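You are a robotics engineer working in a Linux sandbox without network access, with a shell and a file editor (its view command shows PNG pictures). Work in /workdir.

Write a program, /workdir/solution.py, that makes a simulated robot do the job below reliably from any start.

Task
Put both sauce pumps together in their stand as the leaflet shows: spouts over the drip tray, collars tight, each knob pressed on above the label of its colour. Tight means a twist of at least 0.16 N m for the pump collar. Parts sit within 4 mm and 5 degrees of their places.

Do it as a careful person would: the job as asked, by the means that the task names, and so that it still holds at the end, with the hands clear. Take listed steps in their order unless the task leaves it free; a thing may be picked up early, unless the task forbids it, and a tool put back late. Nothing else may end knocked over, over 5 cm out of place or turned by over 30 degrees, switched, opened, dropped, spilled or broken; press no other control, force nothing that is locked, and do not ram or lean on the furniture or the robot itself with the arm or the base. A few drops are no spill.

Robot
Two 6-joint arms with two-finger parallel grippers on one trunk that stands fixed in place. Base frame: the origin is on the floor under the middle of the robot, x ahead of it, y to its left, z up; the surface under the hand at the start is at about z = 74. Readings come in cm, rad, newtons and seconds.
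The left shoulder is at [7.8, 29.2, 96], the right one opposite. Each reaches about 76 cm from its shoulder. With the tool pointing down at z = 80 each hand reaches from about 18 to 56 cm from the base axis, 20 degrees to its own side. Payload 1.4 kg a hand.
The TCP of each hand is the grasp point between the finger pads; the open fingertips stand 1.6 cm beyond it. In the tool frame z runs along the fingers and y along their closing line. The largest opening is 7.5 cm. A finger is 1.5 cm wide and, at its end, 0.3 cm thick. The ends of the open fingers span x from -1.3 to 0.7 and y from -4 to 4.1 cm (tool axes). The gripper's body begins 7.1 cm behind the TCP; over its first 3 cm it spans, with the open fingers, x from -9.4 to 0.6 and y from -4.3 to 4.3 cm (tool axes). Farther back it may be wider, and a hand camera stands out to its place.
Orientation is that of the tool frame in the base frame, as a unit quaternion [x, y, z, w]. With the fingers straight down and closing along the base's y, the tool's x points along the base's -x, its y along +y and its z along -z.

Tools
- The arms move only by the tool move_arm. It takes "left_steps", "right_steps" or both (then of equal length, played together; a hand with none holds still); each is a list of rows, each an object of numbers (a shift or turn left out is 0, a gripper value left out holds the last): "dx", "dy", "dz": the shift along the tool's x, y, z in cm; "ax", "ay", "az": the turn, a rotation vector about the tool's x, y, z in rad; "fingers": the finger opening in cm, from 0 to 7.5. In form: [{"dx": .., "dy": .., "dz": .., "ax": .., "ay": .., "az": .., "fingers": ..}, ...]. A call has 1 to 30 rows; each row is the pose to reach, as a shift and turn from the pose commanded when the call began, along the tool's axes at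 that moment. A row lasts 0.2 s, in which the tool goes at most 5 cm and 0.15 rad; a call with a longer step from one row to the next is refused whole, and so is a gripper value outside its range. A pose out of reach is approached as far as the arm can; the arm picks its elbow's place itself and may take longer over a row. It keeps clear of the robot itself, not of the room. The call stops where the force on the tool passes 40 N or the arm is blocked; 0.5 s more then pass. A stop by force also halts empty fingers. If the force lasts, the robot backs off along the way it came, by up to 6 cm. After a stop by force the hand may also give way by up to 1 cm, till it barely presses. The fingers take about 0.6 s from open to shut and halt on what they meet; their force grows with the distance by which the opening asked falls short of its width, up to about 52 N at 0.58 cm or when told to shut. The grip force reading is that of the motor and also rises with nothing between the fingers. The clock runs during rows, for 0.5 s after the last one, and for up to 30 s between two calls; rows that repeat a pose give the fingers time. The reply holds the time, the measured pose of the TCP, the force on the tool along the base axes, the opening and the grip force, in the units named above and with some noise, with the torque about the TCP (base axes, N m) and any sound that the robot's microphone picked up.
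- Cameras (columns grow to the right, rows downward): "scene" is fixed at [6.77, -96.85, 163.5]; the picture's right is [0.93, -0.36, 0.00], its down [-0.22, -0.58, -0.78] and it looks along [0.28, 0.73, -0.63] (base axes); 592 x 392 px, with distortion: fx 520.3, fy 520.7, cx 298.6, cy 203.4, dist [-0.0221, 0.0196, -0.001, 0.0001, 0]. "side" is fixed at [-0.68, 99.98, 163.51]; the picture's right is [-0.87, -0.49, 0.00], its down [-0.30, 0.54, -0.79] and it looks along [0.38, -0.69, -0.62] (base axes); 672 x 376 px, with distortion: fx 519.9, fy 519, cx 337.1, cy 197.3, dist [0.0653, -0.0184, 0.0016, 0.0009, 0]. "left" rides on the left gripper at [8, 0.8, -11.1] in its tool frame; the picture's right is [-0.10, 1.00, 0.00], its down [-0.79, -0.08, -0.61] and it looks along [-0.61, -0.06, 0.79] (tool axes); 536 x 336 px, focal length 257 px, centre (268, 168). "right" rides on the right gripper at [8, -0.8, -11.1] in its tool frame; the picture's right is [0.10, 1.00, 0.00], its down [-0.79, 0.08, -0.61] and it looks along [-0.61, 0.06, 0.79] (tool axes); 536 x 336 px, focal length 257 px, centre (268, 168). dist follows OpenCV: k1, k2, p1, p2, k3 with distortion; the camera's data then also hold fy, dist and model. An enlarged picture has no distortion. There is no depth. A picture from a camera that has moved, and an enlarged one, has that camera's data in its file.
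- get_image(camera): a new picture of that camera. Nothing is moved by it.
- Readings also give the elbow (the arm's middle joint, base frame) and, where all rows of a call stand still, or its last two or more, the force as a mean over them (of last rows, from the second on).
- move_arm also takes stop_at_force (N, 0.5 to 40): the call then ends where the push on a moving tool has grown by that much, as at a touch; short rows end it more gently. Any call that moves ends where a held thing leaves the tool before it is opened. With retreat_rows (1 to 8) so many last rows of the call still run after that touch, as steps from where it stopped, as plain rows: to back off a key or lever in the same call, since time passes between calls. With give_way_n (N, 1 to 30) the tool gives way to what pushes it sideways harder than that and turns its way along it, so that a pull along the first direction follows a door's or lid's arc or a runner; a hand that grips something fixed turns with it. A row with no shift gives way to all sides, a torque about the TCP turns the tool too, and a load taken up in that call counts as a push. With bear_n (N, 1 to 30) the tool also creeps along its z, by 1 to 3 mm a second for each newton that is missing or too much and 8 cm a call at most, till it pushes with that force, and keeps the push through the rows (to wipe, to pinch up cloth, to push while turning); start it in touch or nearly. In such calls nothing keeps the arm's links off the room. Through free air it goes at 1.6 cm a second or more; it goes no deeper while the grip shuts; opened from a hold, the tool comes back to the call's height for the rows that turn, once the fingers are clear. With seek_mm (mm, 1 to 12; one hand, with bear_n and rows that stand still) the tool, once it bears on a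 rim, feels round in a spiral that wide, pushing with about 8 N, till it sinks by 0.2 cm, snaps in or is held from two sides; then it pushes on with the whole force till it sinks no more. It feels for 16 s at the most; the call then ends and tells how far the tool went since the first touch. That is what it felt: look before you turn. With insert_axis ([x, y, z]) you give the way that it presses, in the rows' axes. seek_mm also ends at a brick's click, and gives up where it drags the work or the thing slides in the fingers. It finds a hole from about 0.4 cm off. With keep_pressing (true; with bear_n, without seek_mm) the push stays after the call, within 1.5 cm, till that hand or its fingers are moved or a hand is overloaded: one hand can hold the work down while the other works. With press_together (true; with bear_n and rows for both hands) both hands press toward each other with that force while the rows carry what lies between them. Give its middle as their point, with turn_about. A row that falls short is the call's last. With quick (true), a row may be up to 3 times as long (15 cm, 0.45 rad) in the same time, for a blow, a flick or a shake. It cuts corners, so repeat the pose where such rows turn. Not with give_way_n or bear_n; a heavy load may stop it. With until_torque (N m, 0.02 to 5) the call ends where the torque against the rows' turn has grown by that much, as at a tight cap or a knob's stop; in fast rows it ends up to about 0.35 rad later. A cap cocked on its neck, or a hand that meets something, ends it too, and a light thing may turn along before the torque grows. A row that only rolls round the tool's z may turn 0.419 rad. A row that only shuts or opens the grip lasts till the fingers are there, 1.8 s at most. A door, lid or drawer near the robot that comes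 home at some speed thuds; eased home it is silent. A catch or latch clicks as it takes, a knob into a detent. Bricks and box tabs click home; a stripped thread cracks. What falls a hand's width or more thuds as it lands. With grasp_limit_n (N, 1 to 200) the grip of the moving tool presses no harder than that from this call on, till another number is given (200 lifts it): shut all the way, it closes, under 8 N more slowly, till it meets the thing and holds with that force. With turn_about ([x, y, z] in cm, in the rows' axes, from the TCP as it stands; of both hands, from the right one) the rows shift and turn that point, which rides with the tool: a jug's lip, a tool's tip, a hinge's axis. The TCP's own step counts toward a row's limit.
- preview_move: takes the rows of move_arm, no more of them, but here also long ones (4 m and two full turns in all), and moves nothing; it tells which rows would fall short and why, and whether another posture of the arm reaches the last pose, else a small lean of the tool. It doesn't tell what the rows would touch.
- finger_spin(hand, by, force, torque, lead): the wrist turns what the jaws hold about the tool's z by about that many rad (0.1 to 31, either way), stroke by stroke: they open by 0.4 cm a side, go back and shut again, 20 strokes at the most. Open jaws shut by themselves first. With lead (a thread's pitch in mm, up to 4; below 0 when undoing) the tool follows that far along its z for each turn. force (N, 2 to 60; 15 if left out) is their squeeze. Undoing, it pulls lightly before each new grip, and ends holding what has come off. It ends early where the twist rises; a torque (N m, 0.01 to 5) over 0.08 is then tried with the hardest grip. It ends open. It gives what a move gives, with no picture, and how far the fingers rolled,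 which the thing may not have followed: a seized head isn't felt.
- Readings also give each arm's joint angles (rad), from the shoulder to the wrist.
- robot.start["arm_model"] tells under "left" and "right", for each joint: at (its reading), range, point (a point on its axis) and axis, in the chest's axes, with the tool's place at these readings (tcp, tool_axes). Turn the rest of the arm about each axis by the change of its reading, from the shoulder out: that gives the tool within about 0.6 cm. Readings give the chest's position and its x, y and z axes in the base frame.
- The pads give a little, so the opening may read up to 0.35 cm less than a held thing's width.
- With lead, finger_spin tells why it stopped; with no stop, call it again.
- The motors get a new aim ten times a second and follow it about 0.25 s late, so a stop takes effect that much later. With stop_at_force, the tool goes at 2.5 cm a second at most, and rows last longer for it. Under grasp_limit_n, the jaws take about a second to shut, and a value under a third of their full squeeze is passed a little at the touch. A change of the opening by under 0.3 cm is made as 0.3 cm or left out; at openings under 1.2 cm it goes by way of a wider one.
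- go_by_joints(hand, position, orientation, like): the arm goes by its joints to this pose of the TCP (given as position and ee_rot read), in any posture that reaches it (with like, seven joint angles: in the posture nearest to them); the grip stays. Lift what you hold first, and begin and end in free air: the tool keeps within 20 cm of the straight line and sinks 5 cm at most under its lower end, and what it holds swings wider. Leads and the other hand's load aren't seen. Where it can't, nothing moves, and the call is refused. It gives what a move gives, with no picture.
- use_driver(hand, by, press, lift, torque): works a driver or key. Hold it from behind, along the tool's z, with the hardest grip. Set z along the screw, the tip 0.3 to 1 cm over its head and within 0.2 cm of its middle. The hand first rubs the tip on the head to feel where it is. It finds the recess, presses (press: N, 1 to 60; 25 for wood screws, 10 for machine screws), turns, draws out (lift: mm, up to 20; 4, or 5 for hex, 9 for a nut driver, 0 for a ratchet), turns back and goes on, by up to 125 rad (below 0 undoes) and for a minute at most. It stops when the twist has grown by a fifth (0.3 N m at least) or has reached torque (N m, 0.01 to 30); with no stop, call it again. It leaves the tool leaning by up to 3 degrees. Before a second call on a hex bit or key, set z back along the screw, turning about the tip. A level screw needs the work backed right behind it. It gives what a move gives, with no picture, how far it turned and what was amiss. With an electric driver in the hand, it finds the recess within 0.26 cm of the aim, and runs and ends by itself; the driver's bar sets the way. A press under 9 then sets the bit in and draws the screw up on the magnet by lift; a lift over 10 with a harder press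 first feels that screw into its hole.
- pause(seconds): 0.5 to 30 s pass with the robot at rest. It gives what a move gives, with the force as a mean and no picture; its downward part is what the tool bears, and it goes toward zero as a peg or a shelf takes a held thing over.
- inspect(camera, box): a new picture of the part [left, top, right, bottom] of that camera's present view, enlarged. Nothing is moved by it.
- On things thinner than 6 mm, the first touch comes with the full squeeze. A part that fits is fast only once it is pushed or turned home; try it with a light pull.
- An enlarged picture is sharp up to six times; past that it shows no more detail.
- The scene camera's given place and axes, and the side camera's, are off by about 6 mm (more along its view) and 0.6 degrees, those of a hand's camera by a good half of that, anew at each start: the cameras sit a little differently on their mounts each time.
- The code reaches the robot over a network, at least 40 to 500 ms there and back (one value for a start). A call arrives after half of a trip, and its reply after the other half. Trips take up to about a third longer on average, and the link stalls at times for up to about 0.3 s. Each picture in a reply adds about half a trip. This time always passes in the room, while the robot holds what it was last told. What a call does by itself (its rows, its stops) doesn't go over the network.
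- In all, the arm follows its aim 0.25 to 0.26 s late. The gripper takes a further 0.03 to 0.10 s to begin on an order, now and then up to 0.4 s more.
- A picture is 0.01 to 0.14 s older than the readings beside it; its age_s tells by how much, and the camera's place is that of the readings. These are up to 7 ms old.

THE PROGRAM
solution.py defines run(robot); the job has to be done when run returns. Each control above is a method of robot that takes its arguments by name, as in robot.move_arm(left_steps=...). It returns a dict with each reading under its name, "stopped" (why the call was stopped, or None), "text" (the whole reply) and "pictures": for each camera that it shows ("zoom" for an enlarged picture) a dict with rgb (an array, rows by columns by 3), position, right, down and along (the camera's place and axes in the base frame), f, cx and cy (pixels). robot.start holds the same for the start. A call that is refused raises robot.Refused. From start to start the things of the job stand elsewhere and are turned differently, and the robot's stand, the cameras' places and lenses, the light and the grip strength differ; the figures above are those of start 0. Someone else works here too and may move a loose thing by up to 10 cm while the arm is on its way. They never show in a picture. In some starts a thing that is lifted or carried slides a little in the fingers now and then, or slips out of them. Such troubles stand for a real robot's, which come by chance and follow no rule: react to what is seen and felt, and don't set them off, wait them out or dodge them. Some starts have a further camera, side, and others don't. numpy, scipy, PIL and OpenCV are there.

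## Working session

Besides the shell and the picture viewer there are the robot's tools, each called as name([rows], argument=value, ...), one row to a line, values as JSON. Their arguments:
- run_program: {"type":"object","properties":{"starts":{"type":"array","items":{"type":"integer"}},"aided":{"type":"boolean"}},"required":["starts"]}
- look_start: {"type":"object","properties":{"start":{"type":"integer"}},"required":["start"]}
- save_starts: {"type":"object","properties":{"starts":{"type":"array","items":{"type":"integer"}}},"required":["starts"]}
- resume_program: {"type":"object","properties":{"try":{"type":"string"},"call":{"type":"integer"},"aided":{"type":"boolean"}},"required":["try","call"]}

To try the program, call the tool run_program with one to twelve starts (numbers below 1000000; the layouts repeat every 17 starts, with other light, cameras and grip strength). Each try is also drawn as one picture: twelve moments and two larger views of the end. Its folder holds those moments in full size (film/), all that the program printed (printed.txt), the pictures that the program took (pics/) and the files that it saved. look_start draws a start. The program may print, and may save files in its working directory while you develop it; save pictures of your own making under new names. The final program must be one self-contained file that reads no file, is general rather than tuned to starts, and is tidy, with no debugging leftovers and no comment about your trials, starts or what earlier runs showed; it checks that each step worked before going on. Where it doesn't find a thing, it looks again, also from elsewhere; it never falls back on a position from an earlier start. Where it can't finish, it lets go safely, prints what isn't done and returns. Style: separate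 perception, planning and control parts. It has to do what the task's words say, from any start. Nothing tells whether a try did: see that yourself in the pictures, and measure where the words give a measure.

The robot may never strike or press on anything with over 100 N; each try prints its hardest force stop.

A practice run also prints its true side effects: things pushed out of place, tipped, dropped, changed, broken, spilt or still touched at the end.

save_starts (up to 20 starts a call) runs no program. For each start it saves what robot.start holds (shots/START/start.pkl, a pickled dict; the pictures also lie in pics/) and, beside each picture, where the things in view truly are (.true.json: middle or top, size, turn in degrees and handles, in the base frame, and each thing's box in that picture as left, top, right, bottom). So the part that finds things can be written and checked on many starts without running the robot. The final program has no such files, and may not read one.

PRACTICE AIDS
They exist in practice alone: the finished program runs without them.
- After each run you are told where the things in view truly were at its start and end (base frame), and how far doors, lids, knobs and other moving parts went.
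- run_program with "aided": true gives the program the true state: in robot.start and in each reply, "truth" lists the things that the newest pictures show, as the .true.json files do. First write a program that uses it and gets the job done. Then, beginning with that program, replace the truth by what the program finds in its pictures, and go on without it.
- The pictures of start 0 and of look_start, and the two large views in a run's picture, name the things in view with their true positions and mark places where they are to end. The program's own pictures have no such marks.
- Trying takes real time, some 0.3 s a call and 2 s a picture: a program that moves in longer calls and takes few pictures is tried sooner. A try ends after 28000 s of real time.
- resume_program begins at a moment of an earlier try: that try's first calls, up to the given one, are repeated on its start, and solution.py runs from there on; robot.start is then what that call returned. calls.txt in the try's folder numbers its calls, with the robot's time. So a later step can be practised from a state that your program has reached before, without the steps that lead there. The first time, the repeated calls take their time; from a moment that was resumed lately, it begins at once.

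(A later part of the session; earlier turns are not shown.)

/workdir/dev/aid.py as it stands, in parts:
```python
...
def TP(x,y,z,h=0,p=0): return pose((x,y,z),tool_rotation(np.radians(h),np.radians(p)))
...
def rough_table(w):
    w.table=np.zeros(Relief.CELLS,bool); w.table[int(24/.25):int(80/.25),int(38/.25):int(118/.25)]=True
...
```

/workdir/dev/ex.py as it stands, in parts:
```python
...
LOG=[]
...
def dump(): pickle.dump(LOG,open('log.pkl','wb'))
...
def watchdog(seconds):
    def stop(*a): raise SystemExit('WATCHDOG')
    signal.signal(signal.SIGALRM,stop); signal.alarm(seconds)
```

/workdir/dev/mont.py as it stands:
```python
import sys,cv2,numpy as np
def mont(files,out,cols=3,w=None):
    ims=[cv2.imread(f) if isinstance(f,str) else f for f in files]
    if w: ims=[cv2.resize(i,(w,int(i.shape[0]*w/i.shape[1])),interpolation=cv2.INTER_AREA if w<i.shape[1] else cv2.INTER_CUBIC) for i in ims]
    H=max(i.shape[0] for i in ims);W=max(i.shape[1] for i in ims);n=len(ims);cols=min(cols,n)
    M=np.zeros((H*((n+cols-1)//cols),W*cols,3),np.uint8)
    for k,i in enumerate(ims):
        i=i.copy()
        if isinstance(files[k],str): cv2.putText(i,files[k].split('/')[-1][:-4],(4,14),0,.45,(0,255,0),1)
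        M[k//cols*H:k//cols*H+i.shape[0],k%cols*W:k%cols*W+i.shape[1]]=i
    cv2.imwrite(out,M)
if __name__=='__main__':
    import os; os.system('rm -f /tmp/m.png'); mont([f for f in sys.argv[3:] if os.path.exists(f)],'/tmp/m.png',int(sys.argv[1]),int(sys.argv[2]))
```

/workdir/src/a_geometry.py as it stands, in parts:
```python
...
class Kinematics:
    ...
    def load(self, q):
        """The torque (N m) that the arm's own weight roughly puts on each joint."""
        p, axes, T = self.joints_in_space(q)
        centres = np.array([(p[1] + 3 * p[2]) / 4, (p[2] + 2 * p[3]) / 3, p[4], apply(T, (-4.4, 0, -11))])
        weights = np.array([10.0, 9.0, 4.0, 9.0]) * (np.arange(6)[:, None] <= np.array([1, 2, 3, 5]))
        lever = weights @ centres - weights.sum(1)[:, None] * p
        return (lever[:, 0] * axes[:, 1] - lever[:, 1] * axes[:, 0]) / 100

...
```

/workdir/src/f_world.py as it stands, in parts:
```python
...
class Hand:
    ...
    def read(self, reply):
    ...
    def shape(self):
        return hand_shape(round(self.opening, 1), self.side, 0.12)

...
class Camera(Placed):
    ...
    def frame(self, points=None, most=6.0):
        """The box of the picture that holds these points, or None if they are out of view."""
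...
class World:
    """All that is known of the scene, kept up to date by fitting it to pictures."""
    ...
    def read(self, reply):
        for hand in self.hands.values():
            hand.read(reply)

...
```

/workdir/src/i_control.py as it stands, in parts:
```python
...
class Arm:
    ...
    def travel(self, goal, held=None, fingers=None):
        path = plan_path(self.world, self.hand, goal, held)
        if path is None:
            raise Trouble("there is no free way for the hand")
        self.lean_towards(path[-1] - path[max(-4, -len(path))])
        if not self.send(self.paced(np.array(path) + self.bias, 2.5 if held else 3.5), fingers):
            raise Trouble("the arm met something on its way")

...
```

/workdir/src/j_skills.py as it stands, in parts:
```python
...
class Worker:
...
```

```bash
cd /workdir; cat dev/aid.py dev/fit1.py dev/screw1.py dev/models.py dev/ex.py; cat solution.py
```

```text
"""dev helpers: world from truth, debug hooks"""
import sys,os,time,pickle,signal; sys.path[:0]=['/workdir/src','/workdir/dev']
from i_control import *
from models import from_truth
from ex import watchdog
cv2.setNumThreads(1); np.set_printoptions(precision=2,suppress=True,linewidth=200)
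N=[0]; VERBOSE=[True]; LOG=[True]
def note(self,camera,a,good):
    N[0]+=1; im=a.picture.rgb[...,::-1].copy()
    for t,o in a.outlines.items():
        for p in o.pixels: cv2.circle(im,tuple(np.rint(p*16).astype(int)),11,(0,255,0) if good else (0,0,255),-1,cv2.LINE_AA,4)
    cv2.imwrite(f'v{N[0]:03d}_{camera.name}.jpg',im)
    if LOG[0] and good:
        pic=a.picture
        pickle.dump(dict(n=N[0],cam=camera.name,jpg=cv2.imencode('.png',pic.rgb)[1],f=pic.f,centre=pic.centre,C=camera.T,things=[(t.kind,t.T,t in a.support,in_hand(t)) for t in self.things],
            hands=[(h.opening,h.side,h.T) for h in self.hands.values()],links=[(h.name,h.q) for h in self.hands.values()]),open('fits.pkl','ab'))
    if VERBOSE[0]: print(f'  v{N[0]} {camera.name} x{a.picture.f/camera.f:.1f} s{a.score:.2f} u{a.surprise:.1f}','' if good else 'REJ',' '.join(f"{getattr(t,'kind','fing')[:4]}{s*100:.0f}" for t,s in a.support.items()))
World.note=note
def TP(x,y,z,h=0,p=0): return pose((x,y,z),tool_rotation(np.radians(h),np.radians(p)))
def true_pose(truth,thing):
    c=[T for k,T in map(from_truth,truth) if k==thing.kind]
    return min(c,key=lambda T:np.linalg.norm(T[:3,3]-thing.position)) if c else None
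def world_from_truth(robot):
    w=World(robot); truth=robot.start['truth']
    for t in truth:
        k,T=from_truth(t)
        if k: w.add(k,T,[.05,.05,.01,.001,.001,.01 if SHAPES[k].period else 0],t['name'].split()[0] if k=='knob' else None)
    r=np.mean([t.position for t in w.of_kind('plunger')],0); w.add('rack',flat_pose(r[0],r[1]+2.75,74),[.1,.1,.01,.001,.001,.005])
    for c in w.cameras.values():
        if c.carrier is None: w.look(c,None,w.things)
    st=w.add('stand',flat_pose(r[0]+16.5,r[1]-23.5,74),[1.5,1.5,.01,.001,.001,.01])
    c=w.cameras['scene']; p=w.picture(c,c.frame(apply(st.T,[(x,y,0) for x in(-18,12) for y in (-16,16)]))); w.fit(c,p,[st])
    w.clutter.append(Body(Shape([Solid(rect(-2,8,-21,21),0,27,rect(6,8,-21,21))]),flat_pose(st.position[0]+17,st.position[1]-3,74)))
    rough_table(w)
    return w
def rough_table(w):
    w.table=np.zeros(Relief.CELLS,bool); w.table[int(24/.25):int(80/.25),int(38/.25):int(118/.25)]=True
def look_pose(side,target,dist,h,p,off=20):
    R=tool_rotation(h,p); t=LENS+[0,.8*side,0]+dist*np.array([-math.sin(np.radians(off)),0,math.cos(np.radians(off))])
    return pose(np.array(target)-R@t,R)
def calibrate(w,arms):
    for a in arms.values():
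        w.find_fingers(a.hand); w.look(w.cameras[a.hand.name],None,w.things)
    for a in arms.values():
        s=a.hand.side; c=w.cameras[a.hand.name]
        for T in (TP(36,s*24,99,0,5),TP(52,s*28,96,-s*35,30),TP(48,s*16,94,s*20,25),TP(30,s*44,100,-s*35,10)):
            if s>0 or abs(T[1,3])>0:
                try: a.travel(T)
                except Trouble as e: print('cal',e); continue
                w.look(c,None,w.things)
from j_skills import *
Worker.log=lambda s,*a:print('  ',*a)
TR=[]
def _trace(s,k,sh,tu,miss):
    if k==0: TR.clear()
    TR.append(round(10*float(miss),1))
Arm.trace=_trace
class Counted:
    def __init__(s,robot,n=0): s._r=robot; s.n=n; s.keys=set(); s.new=set(); s.start=robot.start; s.Refused=robot.Refused; s.truth=robot.start.get('truth')
    def __getattr__(s,name):
        f=getattr(s._r,name)
        def g(**k):
            s.n+=1; r=f(**k); s.truth=r.get('truth') or s.truth
            for key in r:
                if key not in s.keys:
                    if s.keys and 'truth' not in key: print('   NEWKEY',key,str(r[key])[:100])
                    if 'sound' not in key and 'hear' not in key: s.new.add(key)
            s.keys|=s.new
            for line in r.get('text','').split('\n'):
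                if any(x in line.lower() for x in ('sound','heard','click','thud','crack')) : print('   SOUND',line[:200])
            if r.get('stopped'): print('   STOP',r['stopped'][:90])
            return r
        return g
def save_state(worker,tag):
    w=worker.world; r=w.robot; w.robot=None
    for a in worker.arms.values(): a.reply={k:v for k,v in a.reply.items() if k!='pictures'}
    sh=[t.shape for t in w.things]
    for t in w.things: t.shape=None
    pickle.dump((worker,r.n),open(f'state_{tag}.pkl','wb')); w.robot=r
    for t,s in zip(w.things,sh): t.shape=s
    print('SAVED',tag,'call',r.n)
def load_state(robot,path):
    worker,n=pickle.load(open(path,'rb')); w=worker.world; w.robot=Counted(robot,n)
    for t in w.things: t.shape=SHAPES[t.kind]
    for a in worker.arms.values(): a.__dict__.setdefault('lead',np.zeros(6))
    if not hasattr(w,'table'): rough_table(w)
    return worker
def check(w,t):
    c=[x for x in w.robot.truth if from_truth(x)[0]==t.kind]
    if c:
        x=min(c,key=lambda x:np.linalg.norm(from_truth(x)[1][:3,3]-t.position)); T=from_truth(x)[1]
        print('   TRUE',t.kind,T[:3,3],'yaw %.0f'%np.degrees(yaw_of(T)),'tilt',x.get('tilt'),'est',t.position,'yaw %.1f tilt %.1f'%(np.degrees(yaw_of(t.T)),np.degrees(tilt_of(t.T))))

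_send=Arm.send
def _logged(s,commands,fingers=None,**k):
    q0,c0=s.hand.q.copy(),s.command.copy(); ok=_send(s,commands,fingers,**k)
    pickle.dump(dict(hand=s.hand.name,q0=q0,c0=c0,cmds=np.array(commands),q=s.hand.q.copy(),bias=s.bias.copy(),lead=s.lead.copy(),load=s.kinematics.load(s.hand.q),ok=ok,held=[t.kind for t in s.world.things if t.carrier is s.hand],F=s.reply[s.hand.name+'_wrist_force'],M=s.reply[s.hand.name+'_wrist_torque']),open('moves.pkl','ab'))
    return ok
Arm.send=_logged
def records(path):
    with open(path,'rb') as f:
        while True:
            try: yield pickle.load(f)
            except EOFError: return
from aid import *
def show(thing,tr): return (round(float(tr.cost),1),tr.hand.name,round(np.degrees(tr.pick.pitch)),round(np.degrees(yaw_of(thing.T)+tr.pick.heading)),round(np.degrees(yaw_of(tr.goal)+tr.place.heading)),tr.goal[:2,3].round(),round(np.degrees(yaw_of(tr.goal))))
def fit(W,thing,support,seats,entry,near,step=.5,release=True,maxpush=4.5):
    w=W.world
    for k in range(4):
        t0=time.time(); R=Relief(w,[thing])
        route=best_route(w,thing,[Station(thing.kind,support.T@s,R,entry+3) for s in seats])
        print('PLAN',thing.kind,[show(thing,t) for t in route],round(time.time()-t0,1))
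        if not route: return False
        try:
            if len(route)==1: return move(W,thing,route[0],support,entry,near,step,release,maxpush)
            move(W,thing,route[0],None,0,[],step,True,3)
        except Trouble as e:
            print('TROUBLE',e)
            if 'not where' not in str(e): raise
            w.robot.get_image(camera='scene')
            thing.value=true_pose(w.robot.truth,thing); w.belief.forget(thing,[.1,.1,.01,.001,.001,.01*bool(thing.shape.period)])
def move(W,thing,tr,support,entry,near,step,release,maxpush):
    w=W.world; S=lambda:support.T if support else np.eye(4)
    hand=tr.hand; arm=W.arms[hand]; seat=inverse(S())@tr.goal; heading=yaw_of(tr.goal)+tr.place.heading
    W.take(thing,hand,tr.pick); print('   settle',TR)
    W.watch(hand,thing.points(),[thing],others=False); check(w,thing)
    goal=lambda h:W.tool_for(thing,S()@seat@pose((0,0,h)),heading)
    rel=lambda:(inverse(S()@seat)@thing.T)
    arm.travel(goal(entry+2.5),thing)
    box=lambda:np.vstack([thing.points(),around(S()@seat,thing.shape.radius*.6 if thing.shape.period else 3,entry-3,entry)])
    W.watch(hand,box(),[thing]+near,others=False)
    arm.glide(goal(entry+.8)); arm.learn(goal(entry+.8))
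    if support:
        W.watch(hand,box(),[thing]+near); print('   doubt',10*thing.doubt(support,thing.T)[:3],np.degrees(thing.doubt(support,thing.T)[3:]))
        arm.settle(goal(entry+.5),thing.value[:3,3],.07); print('   settle',TR,rel()[:3,3]); check(w,thing)
    tries=0; off=np.zeros(3)
    for k in range(30):
        h=rel()[2,3]; st=.8 if h>entry-.4 else min(2.,h+.2)
        if h<.15: break
        arm.glide(shifted(goal(h-st),off),.4); r=rel()
        print('   down',r[:3,3],np.degrees(rotvec(r))[:2],st)
        if h-r[2,3]>.6*st or r[2,3]<.15: continue
        arm.bear(shifted(goal(r[2,3]-.15),off),3,thing.position); h2=r[2,3]; r=rel(); print('   bear',r[:3,3],np.degrees(rotvec(r))[:2])
        if h2-r[2,3]>.25 or r[2,3]<.15: continue
        tries+=1
        if tries>maxpush: break
        off=.12*np.array([math.cos(2.4*tries),math.sin(2.4*tries),0])*(tries>1)
        arm.settle(shifted(goal(r[2,3]+.45),off),thing.value[:3,3],.07,3); print('   hop',TR)
    arm.bear(goal(rel()[2,3]-.1),3,thing.position)
    W.watch(hand,box(),[thing]+near,others=bool(support)); print('   end',rel()[:3,3]); check(w,thing)
    W.cur=dict(thing=thing,hand=hand,seat=seat,heading=heading,support=support,hold=tr.pick.hold,grasp=tr.pick)
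    if not release: return True
    arm.glide(goal(rel()[2,3]))
    W.let_go(thing,hand,tr.pick.hold,support,[.08,.08,.1,.01,.01,.01]); W.watch(hand,thing.points(),[thing]+near); r=rel(); print('   released',r[:3,3],np.degrees(rotvec(r))); check(w,thing)
    return True
from fit1 import *
def sweep(w,collar):
    S=Station('collar',flat_pose(*collar.position),Relief(w,[collar]),3); best=(0,)
    for hand in w.hands.values():
        for pitch in PITCHES:
            ok=np.roll(S.options(hand,pitch)<6,18); run=0
            for k,o in enumerate(ok):
                run=run+1 if o else 0
                if run and min(run,11)-3*pitch>best[0]: best=(min(run,11)-3*pitch,hand,pitch,(k-18)*10,(k-17-run)*10)
    return best[1:]
def shake(w,lid):
    lid.carrier.jolt(lid.carrier.T,[.12,.12,.01,.003,.003,.015]); lid.jolt(lid.T,[.08,.08,.03,.005,.005,.015])
def twist(arm,at):
    h=arm.hand; A=np.array([arm.offset_for(h.q,e,at) for e in np.eye(6)]).T; P=np.diag(np.square([4,4,5,.15,.15,1.]))
    return P@A.T@np.linalg.solve(A@P@A.T+np.diag(np.square([.002,.004,.003,.003,.002,.002])),arm.command-arm.bias-arm.lead-h.q)
def stroke(W,collar,hand,pitch,h0,h1,limit,push=4,rate=.08,**opt):
    w=W.world; arm=W.arms[hand]; hold=HOLDS['collar'][0]
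    tool=lambda h,dz=0:flat_pose(*(collar.position+[0,0,dz]))@Grasp(hold,h,pitch).tool
    now=math.atan2(-hand.T[0,1],hand.T[1,1])
    path=[arm.joints_for(tool(h)) for h in np.linspace(now,h0,2+int(abs(h0-now)/.1))[1:]]
    arm.send(arm.paced(np.array(path)+arm.bias,3.))
    arm.settle(tool(h0),within=.12,rounds=3)
    arm.set_fingers(0,limit)
    hs=np.linspace(h0,h1,2+int(abs(h1-h0)/rate)); Q=np.array([arm.joints_for(tool(h,.35*(h-h0)/2/math.pi)) for h in hs])
    lead=arm.SLACK*np.tanh(np.gradient(Q,axis=0)/.003); off=np.array([arm.offset_for(q,np.array([0,0,-push,0,0,0]),collar.position) for q in Q])
    arm.send(arm.shiver(Q+arm.bias+lead+off),**opt)
    got=math.atan2(-hand.T[0,1],hand.T[1,1]); arm.lead=lead[-1]; tw=twist(arm,collar.position)
    print('stroke',TR,'open %.2f grip %.1f'%(hand.opening,arm.reply[hand.name+'_finger_force']),'lag %.1f'%np.degrees(got-h1),'W',tw,'M',arm.reply[hand.name+'_wrist_torque'],'d',(hand.T@inverse(tool(got)))[:3,:3]@collar.position+(hand.T@inverse(tool(got)))[:3,3]-collar.position)
    arm.glide(tool(got)); arm.set_fingers(hold.opening)
import sys; sys.path.insert(0,'/workdir/src')
from b_shapes import *
D=dict(
 st_a=6.1,st_b=10.5,st_h=5.0,st_ia=5.7,st_y0=.6,st_y1=10.1,st_f=.4,st_lx=-12.4,st_lh=1.2,st_li=-12.0,st_lb=10.1,lab_w=3.5,lab_z0=2.2,lab_z1=4.4,lab_y=5.3,
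 jar_a=5.5,jar_b=4.5,jar_r=.8,jar_h=8.0,jar_w=.3,jar_a0=5.5,jar_b0=4.5,
 tr_a=2.65,tr_b=9.5,tr_r=.6,tr_h=1.8,tr_w=.25,tr_s=2.35,tr_rw=.18,tr_rh=1.7,
 lid_a=5.7,lid_b=4.7,lid_z0=.6,lid_z1=.9,nk_x=1.0,nk_r=1.8,nk_i=1.38,nk_h=2.6,sp_x=-3.4,sp_r=.45,sp_z=5.2,sp_x1=-8.9,sp_z1=3.8,sp_b=1.0,sp_zb=4.2,sp_x2=-8.2,
 br_r=1.3,br_R=1.6,br_z=9.2,br_h=10.1,br_i=1.0,br_c=1.2,br_t=1.5,
 pl_R=.95,pl_z=3.0,pl_r=.5,pl_h=13.4,pl_t=.42,
 co_r=2.27,co_h=2.75,co_z=2.5,co_t=2.1,co_i=.58,
 kn_r=1.1,kn_z=1.5,kn_R=1.9,kn_z2=2.5,kn_h=3.0,kn_t=1.45,
 rk_a=2.2,rk_b=11.0,rk_h=3.0,rk_r=1.08,rk_R=1.45)
def build(D):
    g=type('o',(),D); S={}
    bay=lambda s:rect(-g.st_ia,g.st_ia,*sorted((s*g.st_y0,s*g.st_y1)))
    marks=section_lines(centred(2*g.st_a,2*g.st_b),g.st_h)+section_lines(centred(2*g.st_a,2*g.st_b),0)
    for s in (1,-1):
        marks+=[straight_line(np.array([x,s*g.st_b,0.]),np.array([x,s*g.st_b,g.st_h])) for x in (-g.st_a,g.st_a)]
        c=[np.array([-g.st_a-.02,s*g.lab_y+y,z]) for y,z in ((-g.lab_w,g.lab_z0),(g.lab_w,g.lab_z0),(g.lab_w,g.lab_z1),(-g.lab_w,g.lab_z1))]
        marks+=[straight_line(c[i],c[(i+1)%4]) for i in range(4)]
    S['stand']=Shape([Solid(rect(-g.st_a,g.st_a,*sorted((0,s*g.st_b))),g.st_f,g.st_h,hole=bay(s),lines='T') for s in (1,-1)]+
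        [Solid(rect(g.st_lx,g.st_a,-g.st_b,g.st_b),0,g.st_f,lines='b'),
         Solid(rect(g.st_lx,-g.st_a,-g.st_b,g.st_b),g.st_f,g.st_lh,hole=rect(g.st_li,-g.st_a,-g.st_lb,g.st_lb),lines='tT')],marks)
    S['jar']=Shape([Solid(centred(2*g.jar_a0,2*g.jar_b0,g.jar_r),0,g.jar_h,centred(2*g.jar_a,2*g.jar_b,g.jar_r),hole=centred(2*(g.jar_a-g.jar_w),2*(g.jar_b-g.jar_w),g.jar_r-g.jar_w),lines='btsT'),
        Solid(centred(2*g.jar_a-.5,2*g.jar_b-.5,g.jar_r),0,.3,lines='')],period=math.pi)
    S['tray']=Shape([Solid(centred(2*g.tr_a,2*g.tr_b,g.tr_r),0,g.tr_h,hole=centred(2*(g.tr_a-g.tr_w),2*(g.tr_b-g.tr_w),g.tr_r-g.tr_w),lines='btsT'),
        Solid(centred(2*g.tr_a-.5,2*g.tr_b-.5,g.tr_r),0,.2,lines='')]+
        [Solid(rect(-g.tr_a+g.tr_w,g.tr_a-g.tr_w,k*g.tr_s-g.tr_rw,k*g.tr_s+g.tr_rw),.2,g.tr_rh,lines='t') for k in range(-3,4)],period=math.pi)
    path=[(g.sp_x,0,g.lid_z1),(g.sp_x,0,g.sp_zb),(g.sp_x-g.sp_b,0,g.sp_z),(g.sp_x2,0,g.sp_z),(g.sp_x1,0,g.sp_z-.6),(g.sp_x1,0,g.sp_z1)]
    S['lid']=Shape([Solid(centred(2*g.lid_a,2*g.lid_b),g.lid_z0,g.lid_z1,hole=disc(g.nk_i,g.nk_x),lines='bt'),Solid(centred(10.2,8.2,.5),0,g.lid_z0,hole=centred(9.6,7.6,.2),lines=''),
        Solid(disc(g.nk_r,g.nk_x),g.lid_z1,g.nk_h,hole=disc(g.nk_i,g.nk_x),lines='btsT')]+[rod(a,b,g.sp_r,'s' if i in(0,2) else '') for i,(a,b) in enumerate(zip(path,path[1:]))])
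    S['barrel']=Shape([Solid(disc(g.br_r),0,g.br_z,lines='bs'),Solid(disc(g.br_R),g.br_z,g.br_h-.1,hole=disc(g.br_i),lines='bsT'),Solid(disc(g.br_R),g.br_h-.1,g.br_h,disc(g.br_t),hole=disc(g.br_c),lines='btT')],period=0)
    S['plunger']=Shape([Solid(disc(g.pl_R),0,g.pl_z),Solid(disc(g.pl_r),g.pl_z,g.pl_h-.1,lines='s'),Solid(disc(g.pl_r),g.pl_h-.1,g.pl_h,disc(g.pl_t),lines='t')],period=0)
    S['collar']=Shape([Solid(disc(g.co_r),0,g.co_z,hole=disc(1.85),lines='bs'),Solid(disc(g.co_r),g.co_z,g.co_h,disc(g.co_t),hole=disc(g.co_i),lines='btT')],period=0)
    S['knob']=Shape([Solid(disc(g.kn_r),0,g.kn_z,lines='bs'),Solid(disc(g.kn_R),g.kn_z,g.kn_z2),Solid(disc(g.kn_R),g.kn_z2,g.kn_h,disc(g.kn_t),lines='ts')],period=0)
    S['rack']=Shape([Solid(rect(-g.rk_a,g.rk_a,-g.rk_b+k*g.rk_b/2,-g.rk_b+(k+1)*g.rk_b/2),0,g.rk_h,hole=disc(g.rk_R if k%2 else g.rk_r,0,-8.25+5.5*k),lines='T') for k in range(4)],
        Solid(centred(2*g.rk_a,2*g.rk_b),0,g.rk_h).creases())
    return S
def finger(side,opening):
    y=lambda a,b:sorted((side*(opening/2+a),side*(opening/2+b)))
    return [Solid(rect(-4.5,.6,*y(0,1.6)),-4.,1.7,rect(-1.1,.3,*y(0,.35))),Solid(rect(-8.5,.6,*y(0,3.3)),-7.2,-4.,rect(-4.5,.6,*y(0,1.6)))]
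def gripper(opening):
    return Shape(finger(1,opening)+finger(-1,opening)+[Solid(rect(-9.4,.7,-4.5,4.5),-10.5,-7.0)])
def from_truth(t):
    n=t['name']; c=np.array(t['centre']); yaw=np.radians(t.get('yaw',0))
    for k in ('jar','lid','barrel','plunger','tray','collar','knob'):
        if n.endswith(k) and ('pump' in n or 'sauce' in n or 'drip' in n):
            z=t['foot_top_z'][0]
            if k in('jar','lid','tray'): yaw+=math.pi/2
            T=flat_pose(c[0],c[1],z,yaw)
            if k=='lid': T=T@pose((1.85,0,0))
            return k,T
    return None,None
import sys,pickle,time; sys.path.insert(0,'/workdir/src')
from a_geometry import *
np.set_printoptions(precision=2,suppress=True,linewidth=200)
class XArm:
    def __init__(s,robot,h):
        s.robot,s.h=robot,h; st=robot.start
        s.K=Kinematics(st['arm_model'][h],st['chest position'],st['chest axes']) if 'arm_model' in st else None
        s.read(st); s.cmd=s.T.copy()
    def read(s,r):
        s.r=r; s.T=pose(r[s.h+'_position'],Rotation.from_quat(r[s.h+'_ee_rot']).as_matrix())
        s.q=np.array(r[s.h+'_joint angles'])[Kinematics.MOVING]; s.F=np.array(r[s.h+'_wrist_force'])
    def rows(s,Ts,fingers=None,**k):
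        rows=[]
        for T in Ts:
            D=inverse(s.cmd)@T; v=rotvec(D)
            row=dict(zip(('dx','dy','dz','ax','ay','az'),map(float,[*D[:3,3],*v])))
            if fingers is not None: row['fingers']=fingers
            rows.append(row)
        r=s.robot.move_arm(**{s.h+'_steps':rows},**k); s.read(r); s.cmd=Ts[-1].copy()
        if r['stopped']: print('STOP',r['stopped']); s.cmd=s.T.copy()
        return r
    def line(s,T,step=3.0,hold=0,**k):
        d,a=gap(s.cmd,T); n=max(1,math.ceil(max(d/step,a/(0.04*step))))
        Ts=[blend(s.cmd,T,(i+1)/n) for i in range(n)]+[T]*hold
        for i in range(0,len(Ts),30): r=s.rows(Ts[i:i+30],**k)
        return r
    def joints(s,T):
        r=s.robot.go_by_joints(hand=s.h,position=[float(x) for x in T[:3,3]],orientation=[float(x) for x in Rotation.from_matrix(T[:3,:3]).as_quat()])
        s.read(r); s.cmd=T.copy(); return r
def TP(x,y,z,h=0,p=0): return pose((x,y,z),tool_rotation(np.radians(h),np.radians(p)))
def proj(pic,P):
    v=np.asarray(P,float)-pic['position']; z=v@pic['along']
    return np.stack([pic['cx']+pic['f']*(v@pic['right'])/z,pic['cy']+pic.get('fy',pic['f'])*(v@pic['down'])/z],-1)
LOG=[]
def snap(robot,cam,tag='',arm=None,at=None,rad=None):
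    r=robot.get_image(camera=cam); p=r['pictures'][cam]
    if at is not None:
        H,W=p['rgb'].shape[:2]; c=proj(p,at); s=p['f']*rad/((np.array(at)-p['position'])@p['along'])
        box=[max(0,c[0]-s*W/H),max(0,c[1]-s),min(W,c[0]+s*W/H),min(H,c[1]+s)]
        r=robot.inspect(camera=cam,box=[float(b) for b in box]); p=r['pictures']['zoom']
    LOG.append(dict(tag=tag,cam=cam,pic=p,truth=r.get('truth'),r=None if arm is None else {k:v for k,v in arm.r.items() if k not in('pictures','text')},cmd=None if arm is None else arm.cmd))
    cv2.imwrite(f'{tag}.png',p['rgb'][...,::-1])
    return p
def dump(): pickle.dump(LOG,open('log.pkl','wb'))
def LOOK(hand,target,dist,h,p,off=20):
    """tool pose whose camera sees target at dist, off degrees from tool z"""
    R=tool_rotation(np.radians(h),np.radians(p)); cam=np.array([8,0.8 if hand=='left' else -0.8,-11.1])
    o=np.radians(off); t=cam+dist*np.array([-np.sin(o),0,np.cos(o)])
    return pose(np.array(target)-R@t,R)
import signal
def watchdog(seconds):
    def stop(*a): raise SystemExit('WATCHDOG')
    signal.signal(signal.SIGALRM,stop); signal.alarm(seconds)
import sys; sys.path.insert(0,'/workdir/dev')
from screw1 import *
def run(robot):
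    watchdog(1500); t0=time.time(); VERBOSE[0]=False
    W=load_state(robot,'/workdir/runs/023_start0/state_s6.pkl'); w=W.world
    st=w.of_kind('stand')[0]; lid=w.of_kind('lid')[1]; c=W.cur['thing']; hand=W.cur['hand']; arm=W.arms[hand]; pl=w.of_kind('plunger')[1]
    hold=HOLDS['collar'][0]; pitch=np.radians(38)
    tool=lambda p,h:flat_pose(*p)@Grasp(hold,h,pitch).tool
    arm.settle(tool(c.position,0.1),within=.1); arm.set_fingers(0,10); print(arm.reply['text'])
    nom=apply(st.T,[NECK_X,-BAY_Y,0]); nom[2]=c.position[2]; print('nominal',nom,yaw_of(st.T))
    arm.bear(tool(nom,.1+yaw_of(st.T)-yaw_of(lid.T)),1.5,c.position); arm.set_fingers(6.2); arm.glide(shifted(hand.T,7*UP),.8)
    shake(w,lid); lid.jolt(lid.T,[0,0,0,0,0,.05]); W.watch(hand,around(c.T,7,-4,6),[c,lid,st,pl]); check(w,c); check(w,lid)
    knob=[k for k in w.of_kind('knob') if k.colour=='yellow'][0]
    fit(W,knob,pl,[pose((0,0,11.9))],1.5,[st,lid,c,pl],release=False,maxpush=0)
    save_state(W,'knob')
    goal=hand.T.copy(); z0=knob.position.copy()
    for F in (5,8,11,14,18,22,26):
        goal=shifted(goal,(hand.T[2,3]-goal[2,3])*UP)
        arm.bear(goal,F,knob.position); print(F,knob.position-z0,np.degrees(tilt_of(knob.T)),arm.reply[hand.name+'_wrist_force'])
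        w.robot.get_image(camera='scene'); check(w,knob)
    arm.glide(shifted(goal,(hand.T[2,3]-goal[2,3])*UP)); W.let_go(knob,hand,HOLDS['knob'][0],pl,[.05,.05,.3,.01,.01,0]); W.watch(hand,around(c.T,7,-4,9),[c,lid,st,pl,knob]); check(w,knob); print(knob.value[:3,3])
    print(time.time()-t0)
```

```bash
cd /workdir; ls shots/0 shots/0/pics; python3 - <<'E'
import pickle,json,glob
s=pickle.load(open('shots/0/start.pkl','rb')); print(s.keys()); print({k:list(v.keys()) for k,v in s['pictures'].items()})
for i in range(17):
    s=pickle.load(open(f'shots/{i}/start.pkl','rb')); print(i,{k:(v['rgb'].shape[:2],round(v['f'])) for k,v in s['pictures'].items()}, [round(x) for x in s['pictures']['scene']['position']])
print(open(glob.glob('shots/0/pics/*scene.true.json')[0]).read()[:1500])
E
python3 dev/mont.py 3 660 shots/{0,1,2,3,4,5,6,7,8}/pics/*scene.png
```

```text
shots/0:
pics
start.pkl

shots/0/pics:
000_left.json
000_left.png
000_left.true.json
000_right.json
000_right.png
000_right.true.json
000_scene.json
000_scene.png
000_scene.true.json
000_side.json
000_side.png
000_side.true.json
dict_keys(['stopped', 'text', 'clock', 'left_position', 'left_ee_rot', 'left_wrist_force', 'left_wrist_torque', 'left_opening', 'left_finger_force', 'left_joint angles', 'left_elbow', 'right_position', 'right_ee_rot', 'right_wrist_force', 'right_wrist_torque', 'right_opening', 'right_finger_force', 'right_joint angles', 'right_elbow', 'chest position', 'chest axes', 'pictures', 'arm_model'])
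{'scene': ['position', 'right', 'down', 'along', 'f', 'cx', 'cy', 'fy', 'dist', 'model', 'age_s', 'rgb'], 'right': ['position', 'right', 'down', 'along', 'f', 'cx', 'cy', 'age_s', 'rgb'], 'left': ['position', 'right', 'down', 'along', 'f', 'cx', 'cy', 'age_s', 'rgb'], 'side': ['position', 'right', 'down', 'along', 'f', 'cx', 'cy', 'fy', 'dist', 'model', 'age_s', 'rgb']}
0 {'scene': ((392, 592), 520), 'right': ((336, 536), 257), 'left': ((336, 536), 257), 'side': ((376, 672), 520)} [7, -97, 164]
1 {'scene': ((392, 592), 520), 'right': ((336, 536), 257), 'left': ((336, 536), 257), 'side': ((376, 672), 520)} [81, -91, 175]
2 {'scene': ((392, 592), 462), 'right': ((336, 536), 257), 'left': ((336, 536), 257), 'side': ((376, 672), 520)} [56, -59, 163]
3 {'scene': ((392, 592), 520), 'right': ((336, 536), 257), 'left': ((336, 536), 257), 'side': ((376, 672), 417)} [6, -102, 168]
4 {'scene': ((392, 592), 423), 'right': ((336, 536), 257), 'left': ((336, 536), 257), 'side': ((376, 672), 350)} [33, 89, 144]
5 {'scene': ((392, 592), 416), 'right': ((336, 536), 257), 'left': ((336, 536), 257), 'side': ((376, 672), 520)} [53, 78, 149]
6 {'scene': ((392, 592), 361), 'right': ((336, 536), 257), 'left': ((336, 536), 257), 'side': ((376, 672), 491)} [17, 39, 171]
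7 {'scene': ((392, 592), 513), 'right': ((336, 536), 257), 'left': ((336, 536), 257), 'side': ((376, 672), 520)} [26, 68, 159]
8 {'scene': ((392, 592), 418), 'right': ((336, 536), 257), 'left': ((336, 536), 257), 'side': ((376, 672), 520)} [80, 62, 150]
9 {'scene': ((392, 592), 430), 'right': ((336, 536), 257), 'left': ((336, 536), 257), 'side': ((376, 672), 498)} [80, 73, 145]
10 {'scene': ((392, 592), 349), 'right': ((336, 536), 257), 'left': ((336, 536), 257), 'side': ((376, 672), 520)} [50, -62, 169]
11 {'scene': ((392, 592), 520), 'right': ((336, 536), 257), 'left': ((336, 536), 257), 'side': ((376, 672), 512)} [18, 69, 201]
12 {'scene': ((392, 592), 520), 'right': ((336, 536), 257), 'left': ((336, 536), 257), 'side': ((376, 672), 373)} [25, 58, 165]
13 {'scene': ((392, 592), 500), 'right': ((336, 536), 257), 'left': ((336, 536), 257), 'side': ((376, 672), 390)} [16, 87, 139]
14 {'scene': ((392, 592), 369), 'right': ((336, 536), 257), 'left': ((336, 536), 257), 'side': ((376, 672), 520)} [44, -74, 158]
15 {'scene': ((392, 592), 520), 'right': ((336, 536), 257), 'left': ((336, 536), 257), 'side': ((376, 672), 520)} [-6, -77, 230]
16 {'scene': ((392, 592), 520), 'right': ((336, 536), 257), 'left': ((336, 536), 257), 'side': ((376, 672), 361)} [15, 97, 179]
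{"time_s": 0.0, "things": [{"name": "sauce jar", "centre": [51.1, 17.2, 78.0], "size": [9.0, 11.0, 8.0], "yaw": -96.0, "tilt": 0, "foot_top_z": [74.0, 82.0], "box": [285, 140, 323, 184]}, {"name": "pump lid", "centre": [58.8, 34.0, 76.8], "size": [9.4, 15.1, 5.7], "yaw": -5.0, "tilt": 0, "foot_top_z": [74.0, 79.7], "box": [300, 123, 321, 143]}, {"name": "pump barrel", "centre": [38.3, 44.0, 79.0], "size": [3.4, 3.2, 10.1], "yaw": -165.0, "tilt": 0, "foot_top_z": [74.0, 84.1], "box": [224, 106, 237, 135]}, {"name": "pump plunger", "centre": [40.5, 31.2, 81.1], "size": [1.9, 1.9, 13.4], "yaw": -90.0, "tilt": 0, "foot_top_z": [74.4, 87.8], "box": [247, 115, 252, 148]}, {"name": "sauce jar", "centre": [50.1, -18.0, 78.0], "size": [9.0, 11.0, 8.0], "yaw": -85.0, "tilt": 0, "foot_top_z": [74.0, 82.0], "box": [321, 213, 380, 272]}, {"name": "pump lid", "centre": [69.8, -31.9, 76.8], "size": [9.4, 15.1, 5.7], "yaw": 120.0, "tilt": 0, "foot_top_z": [74.0, 79.7], "box": [417, 240, 478, 300]}, {"name": "pump barrel", "centre": [33.7, 26.4, 79.0], "size": [3.4, 3.2, 10.1], "yaw": -94.0, "tilt": 0, "foot_top_z": [74.0, 84.1], "box": [225, 140, 237, 172]}, {"name": "pump plunger", "centre": [40.5, 20.2, 81.1], "size": [1.9, 1.9, 13.4], "yaw": -90.0, "tilt": 0, "foot_top_z": [74.4, 87.8]}, {"name": "drip tray", "centre": [35.2, 4.0, 74.9], "size": [19.0, 5.3, 1.8], "yaw": -96.0, "tilt": 0, "foot_top_z": [74.0, 75.8], "box": [245, 187, 279, 239]}, {"name": "pump collar", "centre": [39.3, -21
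```

View /tmp/m.png

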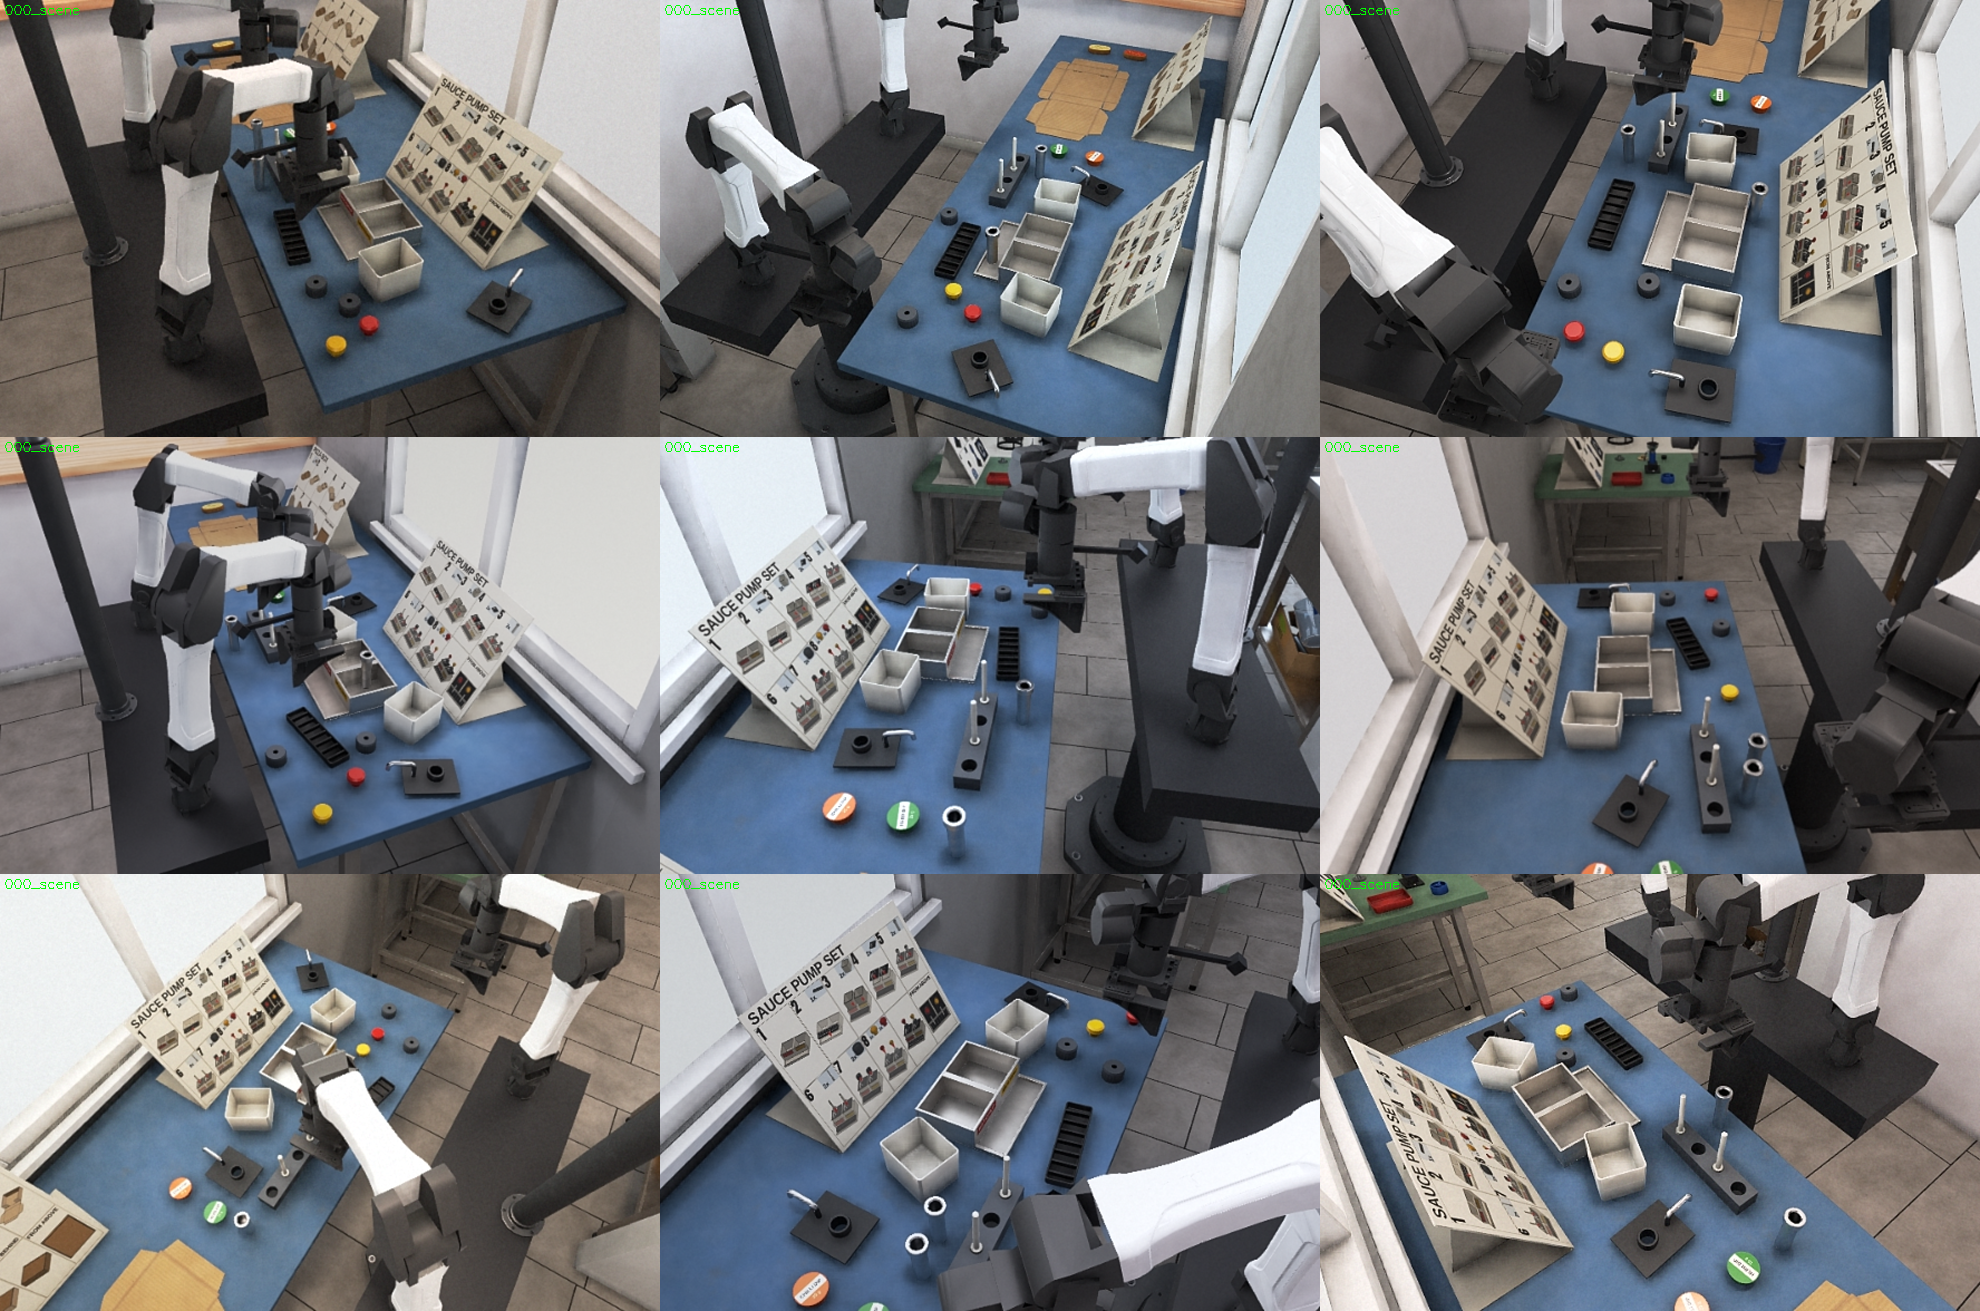

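```bash
cd /workdir; python3 - <<'E'
import re
s=open('dev/aid.py').read()
a=s.index("            for key in r:\n"); b=s.index("            if r.get('stopped')")
s=s[:a]+"            if r.get('heard'): print('   HEARD',r['heard'],'call',s.n)\n"+s[b:]
open('dev/aid.py','w').write(s)
E
cat > solution.py <<'E'
import sys; sys.path.insert(0,'/workdir/dev')
from aid import *
def run(robot):
    watchdog(300); t0=time.time(); VERBOSE[0]=False; LOG[0]=False
    w=World(robot); rough_table(w); W=Worker(w); out=[]
    def shot(c,box):
        r=robot.inspect(camera=c.name,box=box); p=dict(r['pictures']['zoom']); p['rgb']=cv2.imencode('.png',p['rgb'])[1]
        out.append((c.name,p,last[0]))
    last=[{}]
    strip=lambda r:{k:v for k,v in r.items() if k not in('pictures','text','truth')}
    last[0]=strip(robot.start)
    for T in ((30,34,101,0,10),(44,20,100,-25,14),(54,36,98,5,25),(26,33,96,-40,50)):
        for h,a in W.arms.items():
            s=h.side
            try: a.travel(TP(T[0],s*T[1],T[2],s*T[3],T[4]))
            except Trouble as e: print(e,T,s); continue
            last[0]=strip(a.reply); c=w.cameras[h.name]; shot(c,c.frame())
    for c in w.cameras.values():
        if c.carrier is None:
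            for y in (-26,26):
                b=c.frame(np.array([(x,y+d,z) for x in (30,55,80) for d in (-26,0,26) for z in (74,80)]))
                if b: shot(c,b)
    st={k:v for k,v in robot.start.items()}
    pickle.dump((st,out),open('survey.pkl','wb'))
    print(t0%1000,time.time()-t0,len(out),list(w.cameras))
E
```

```text
(no output)
```

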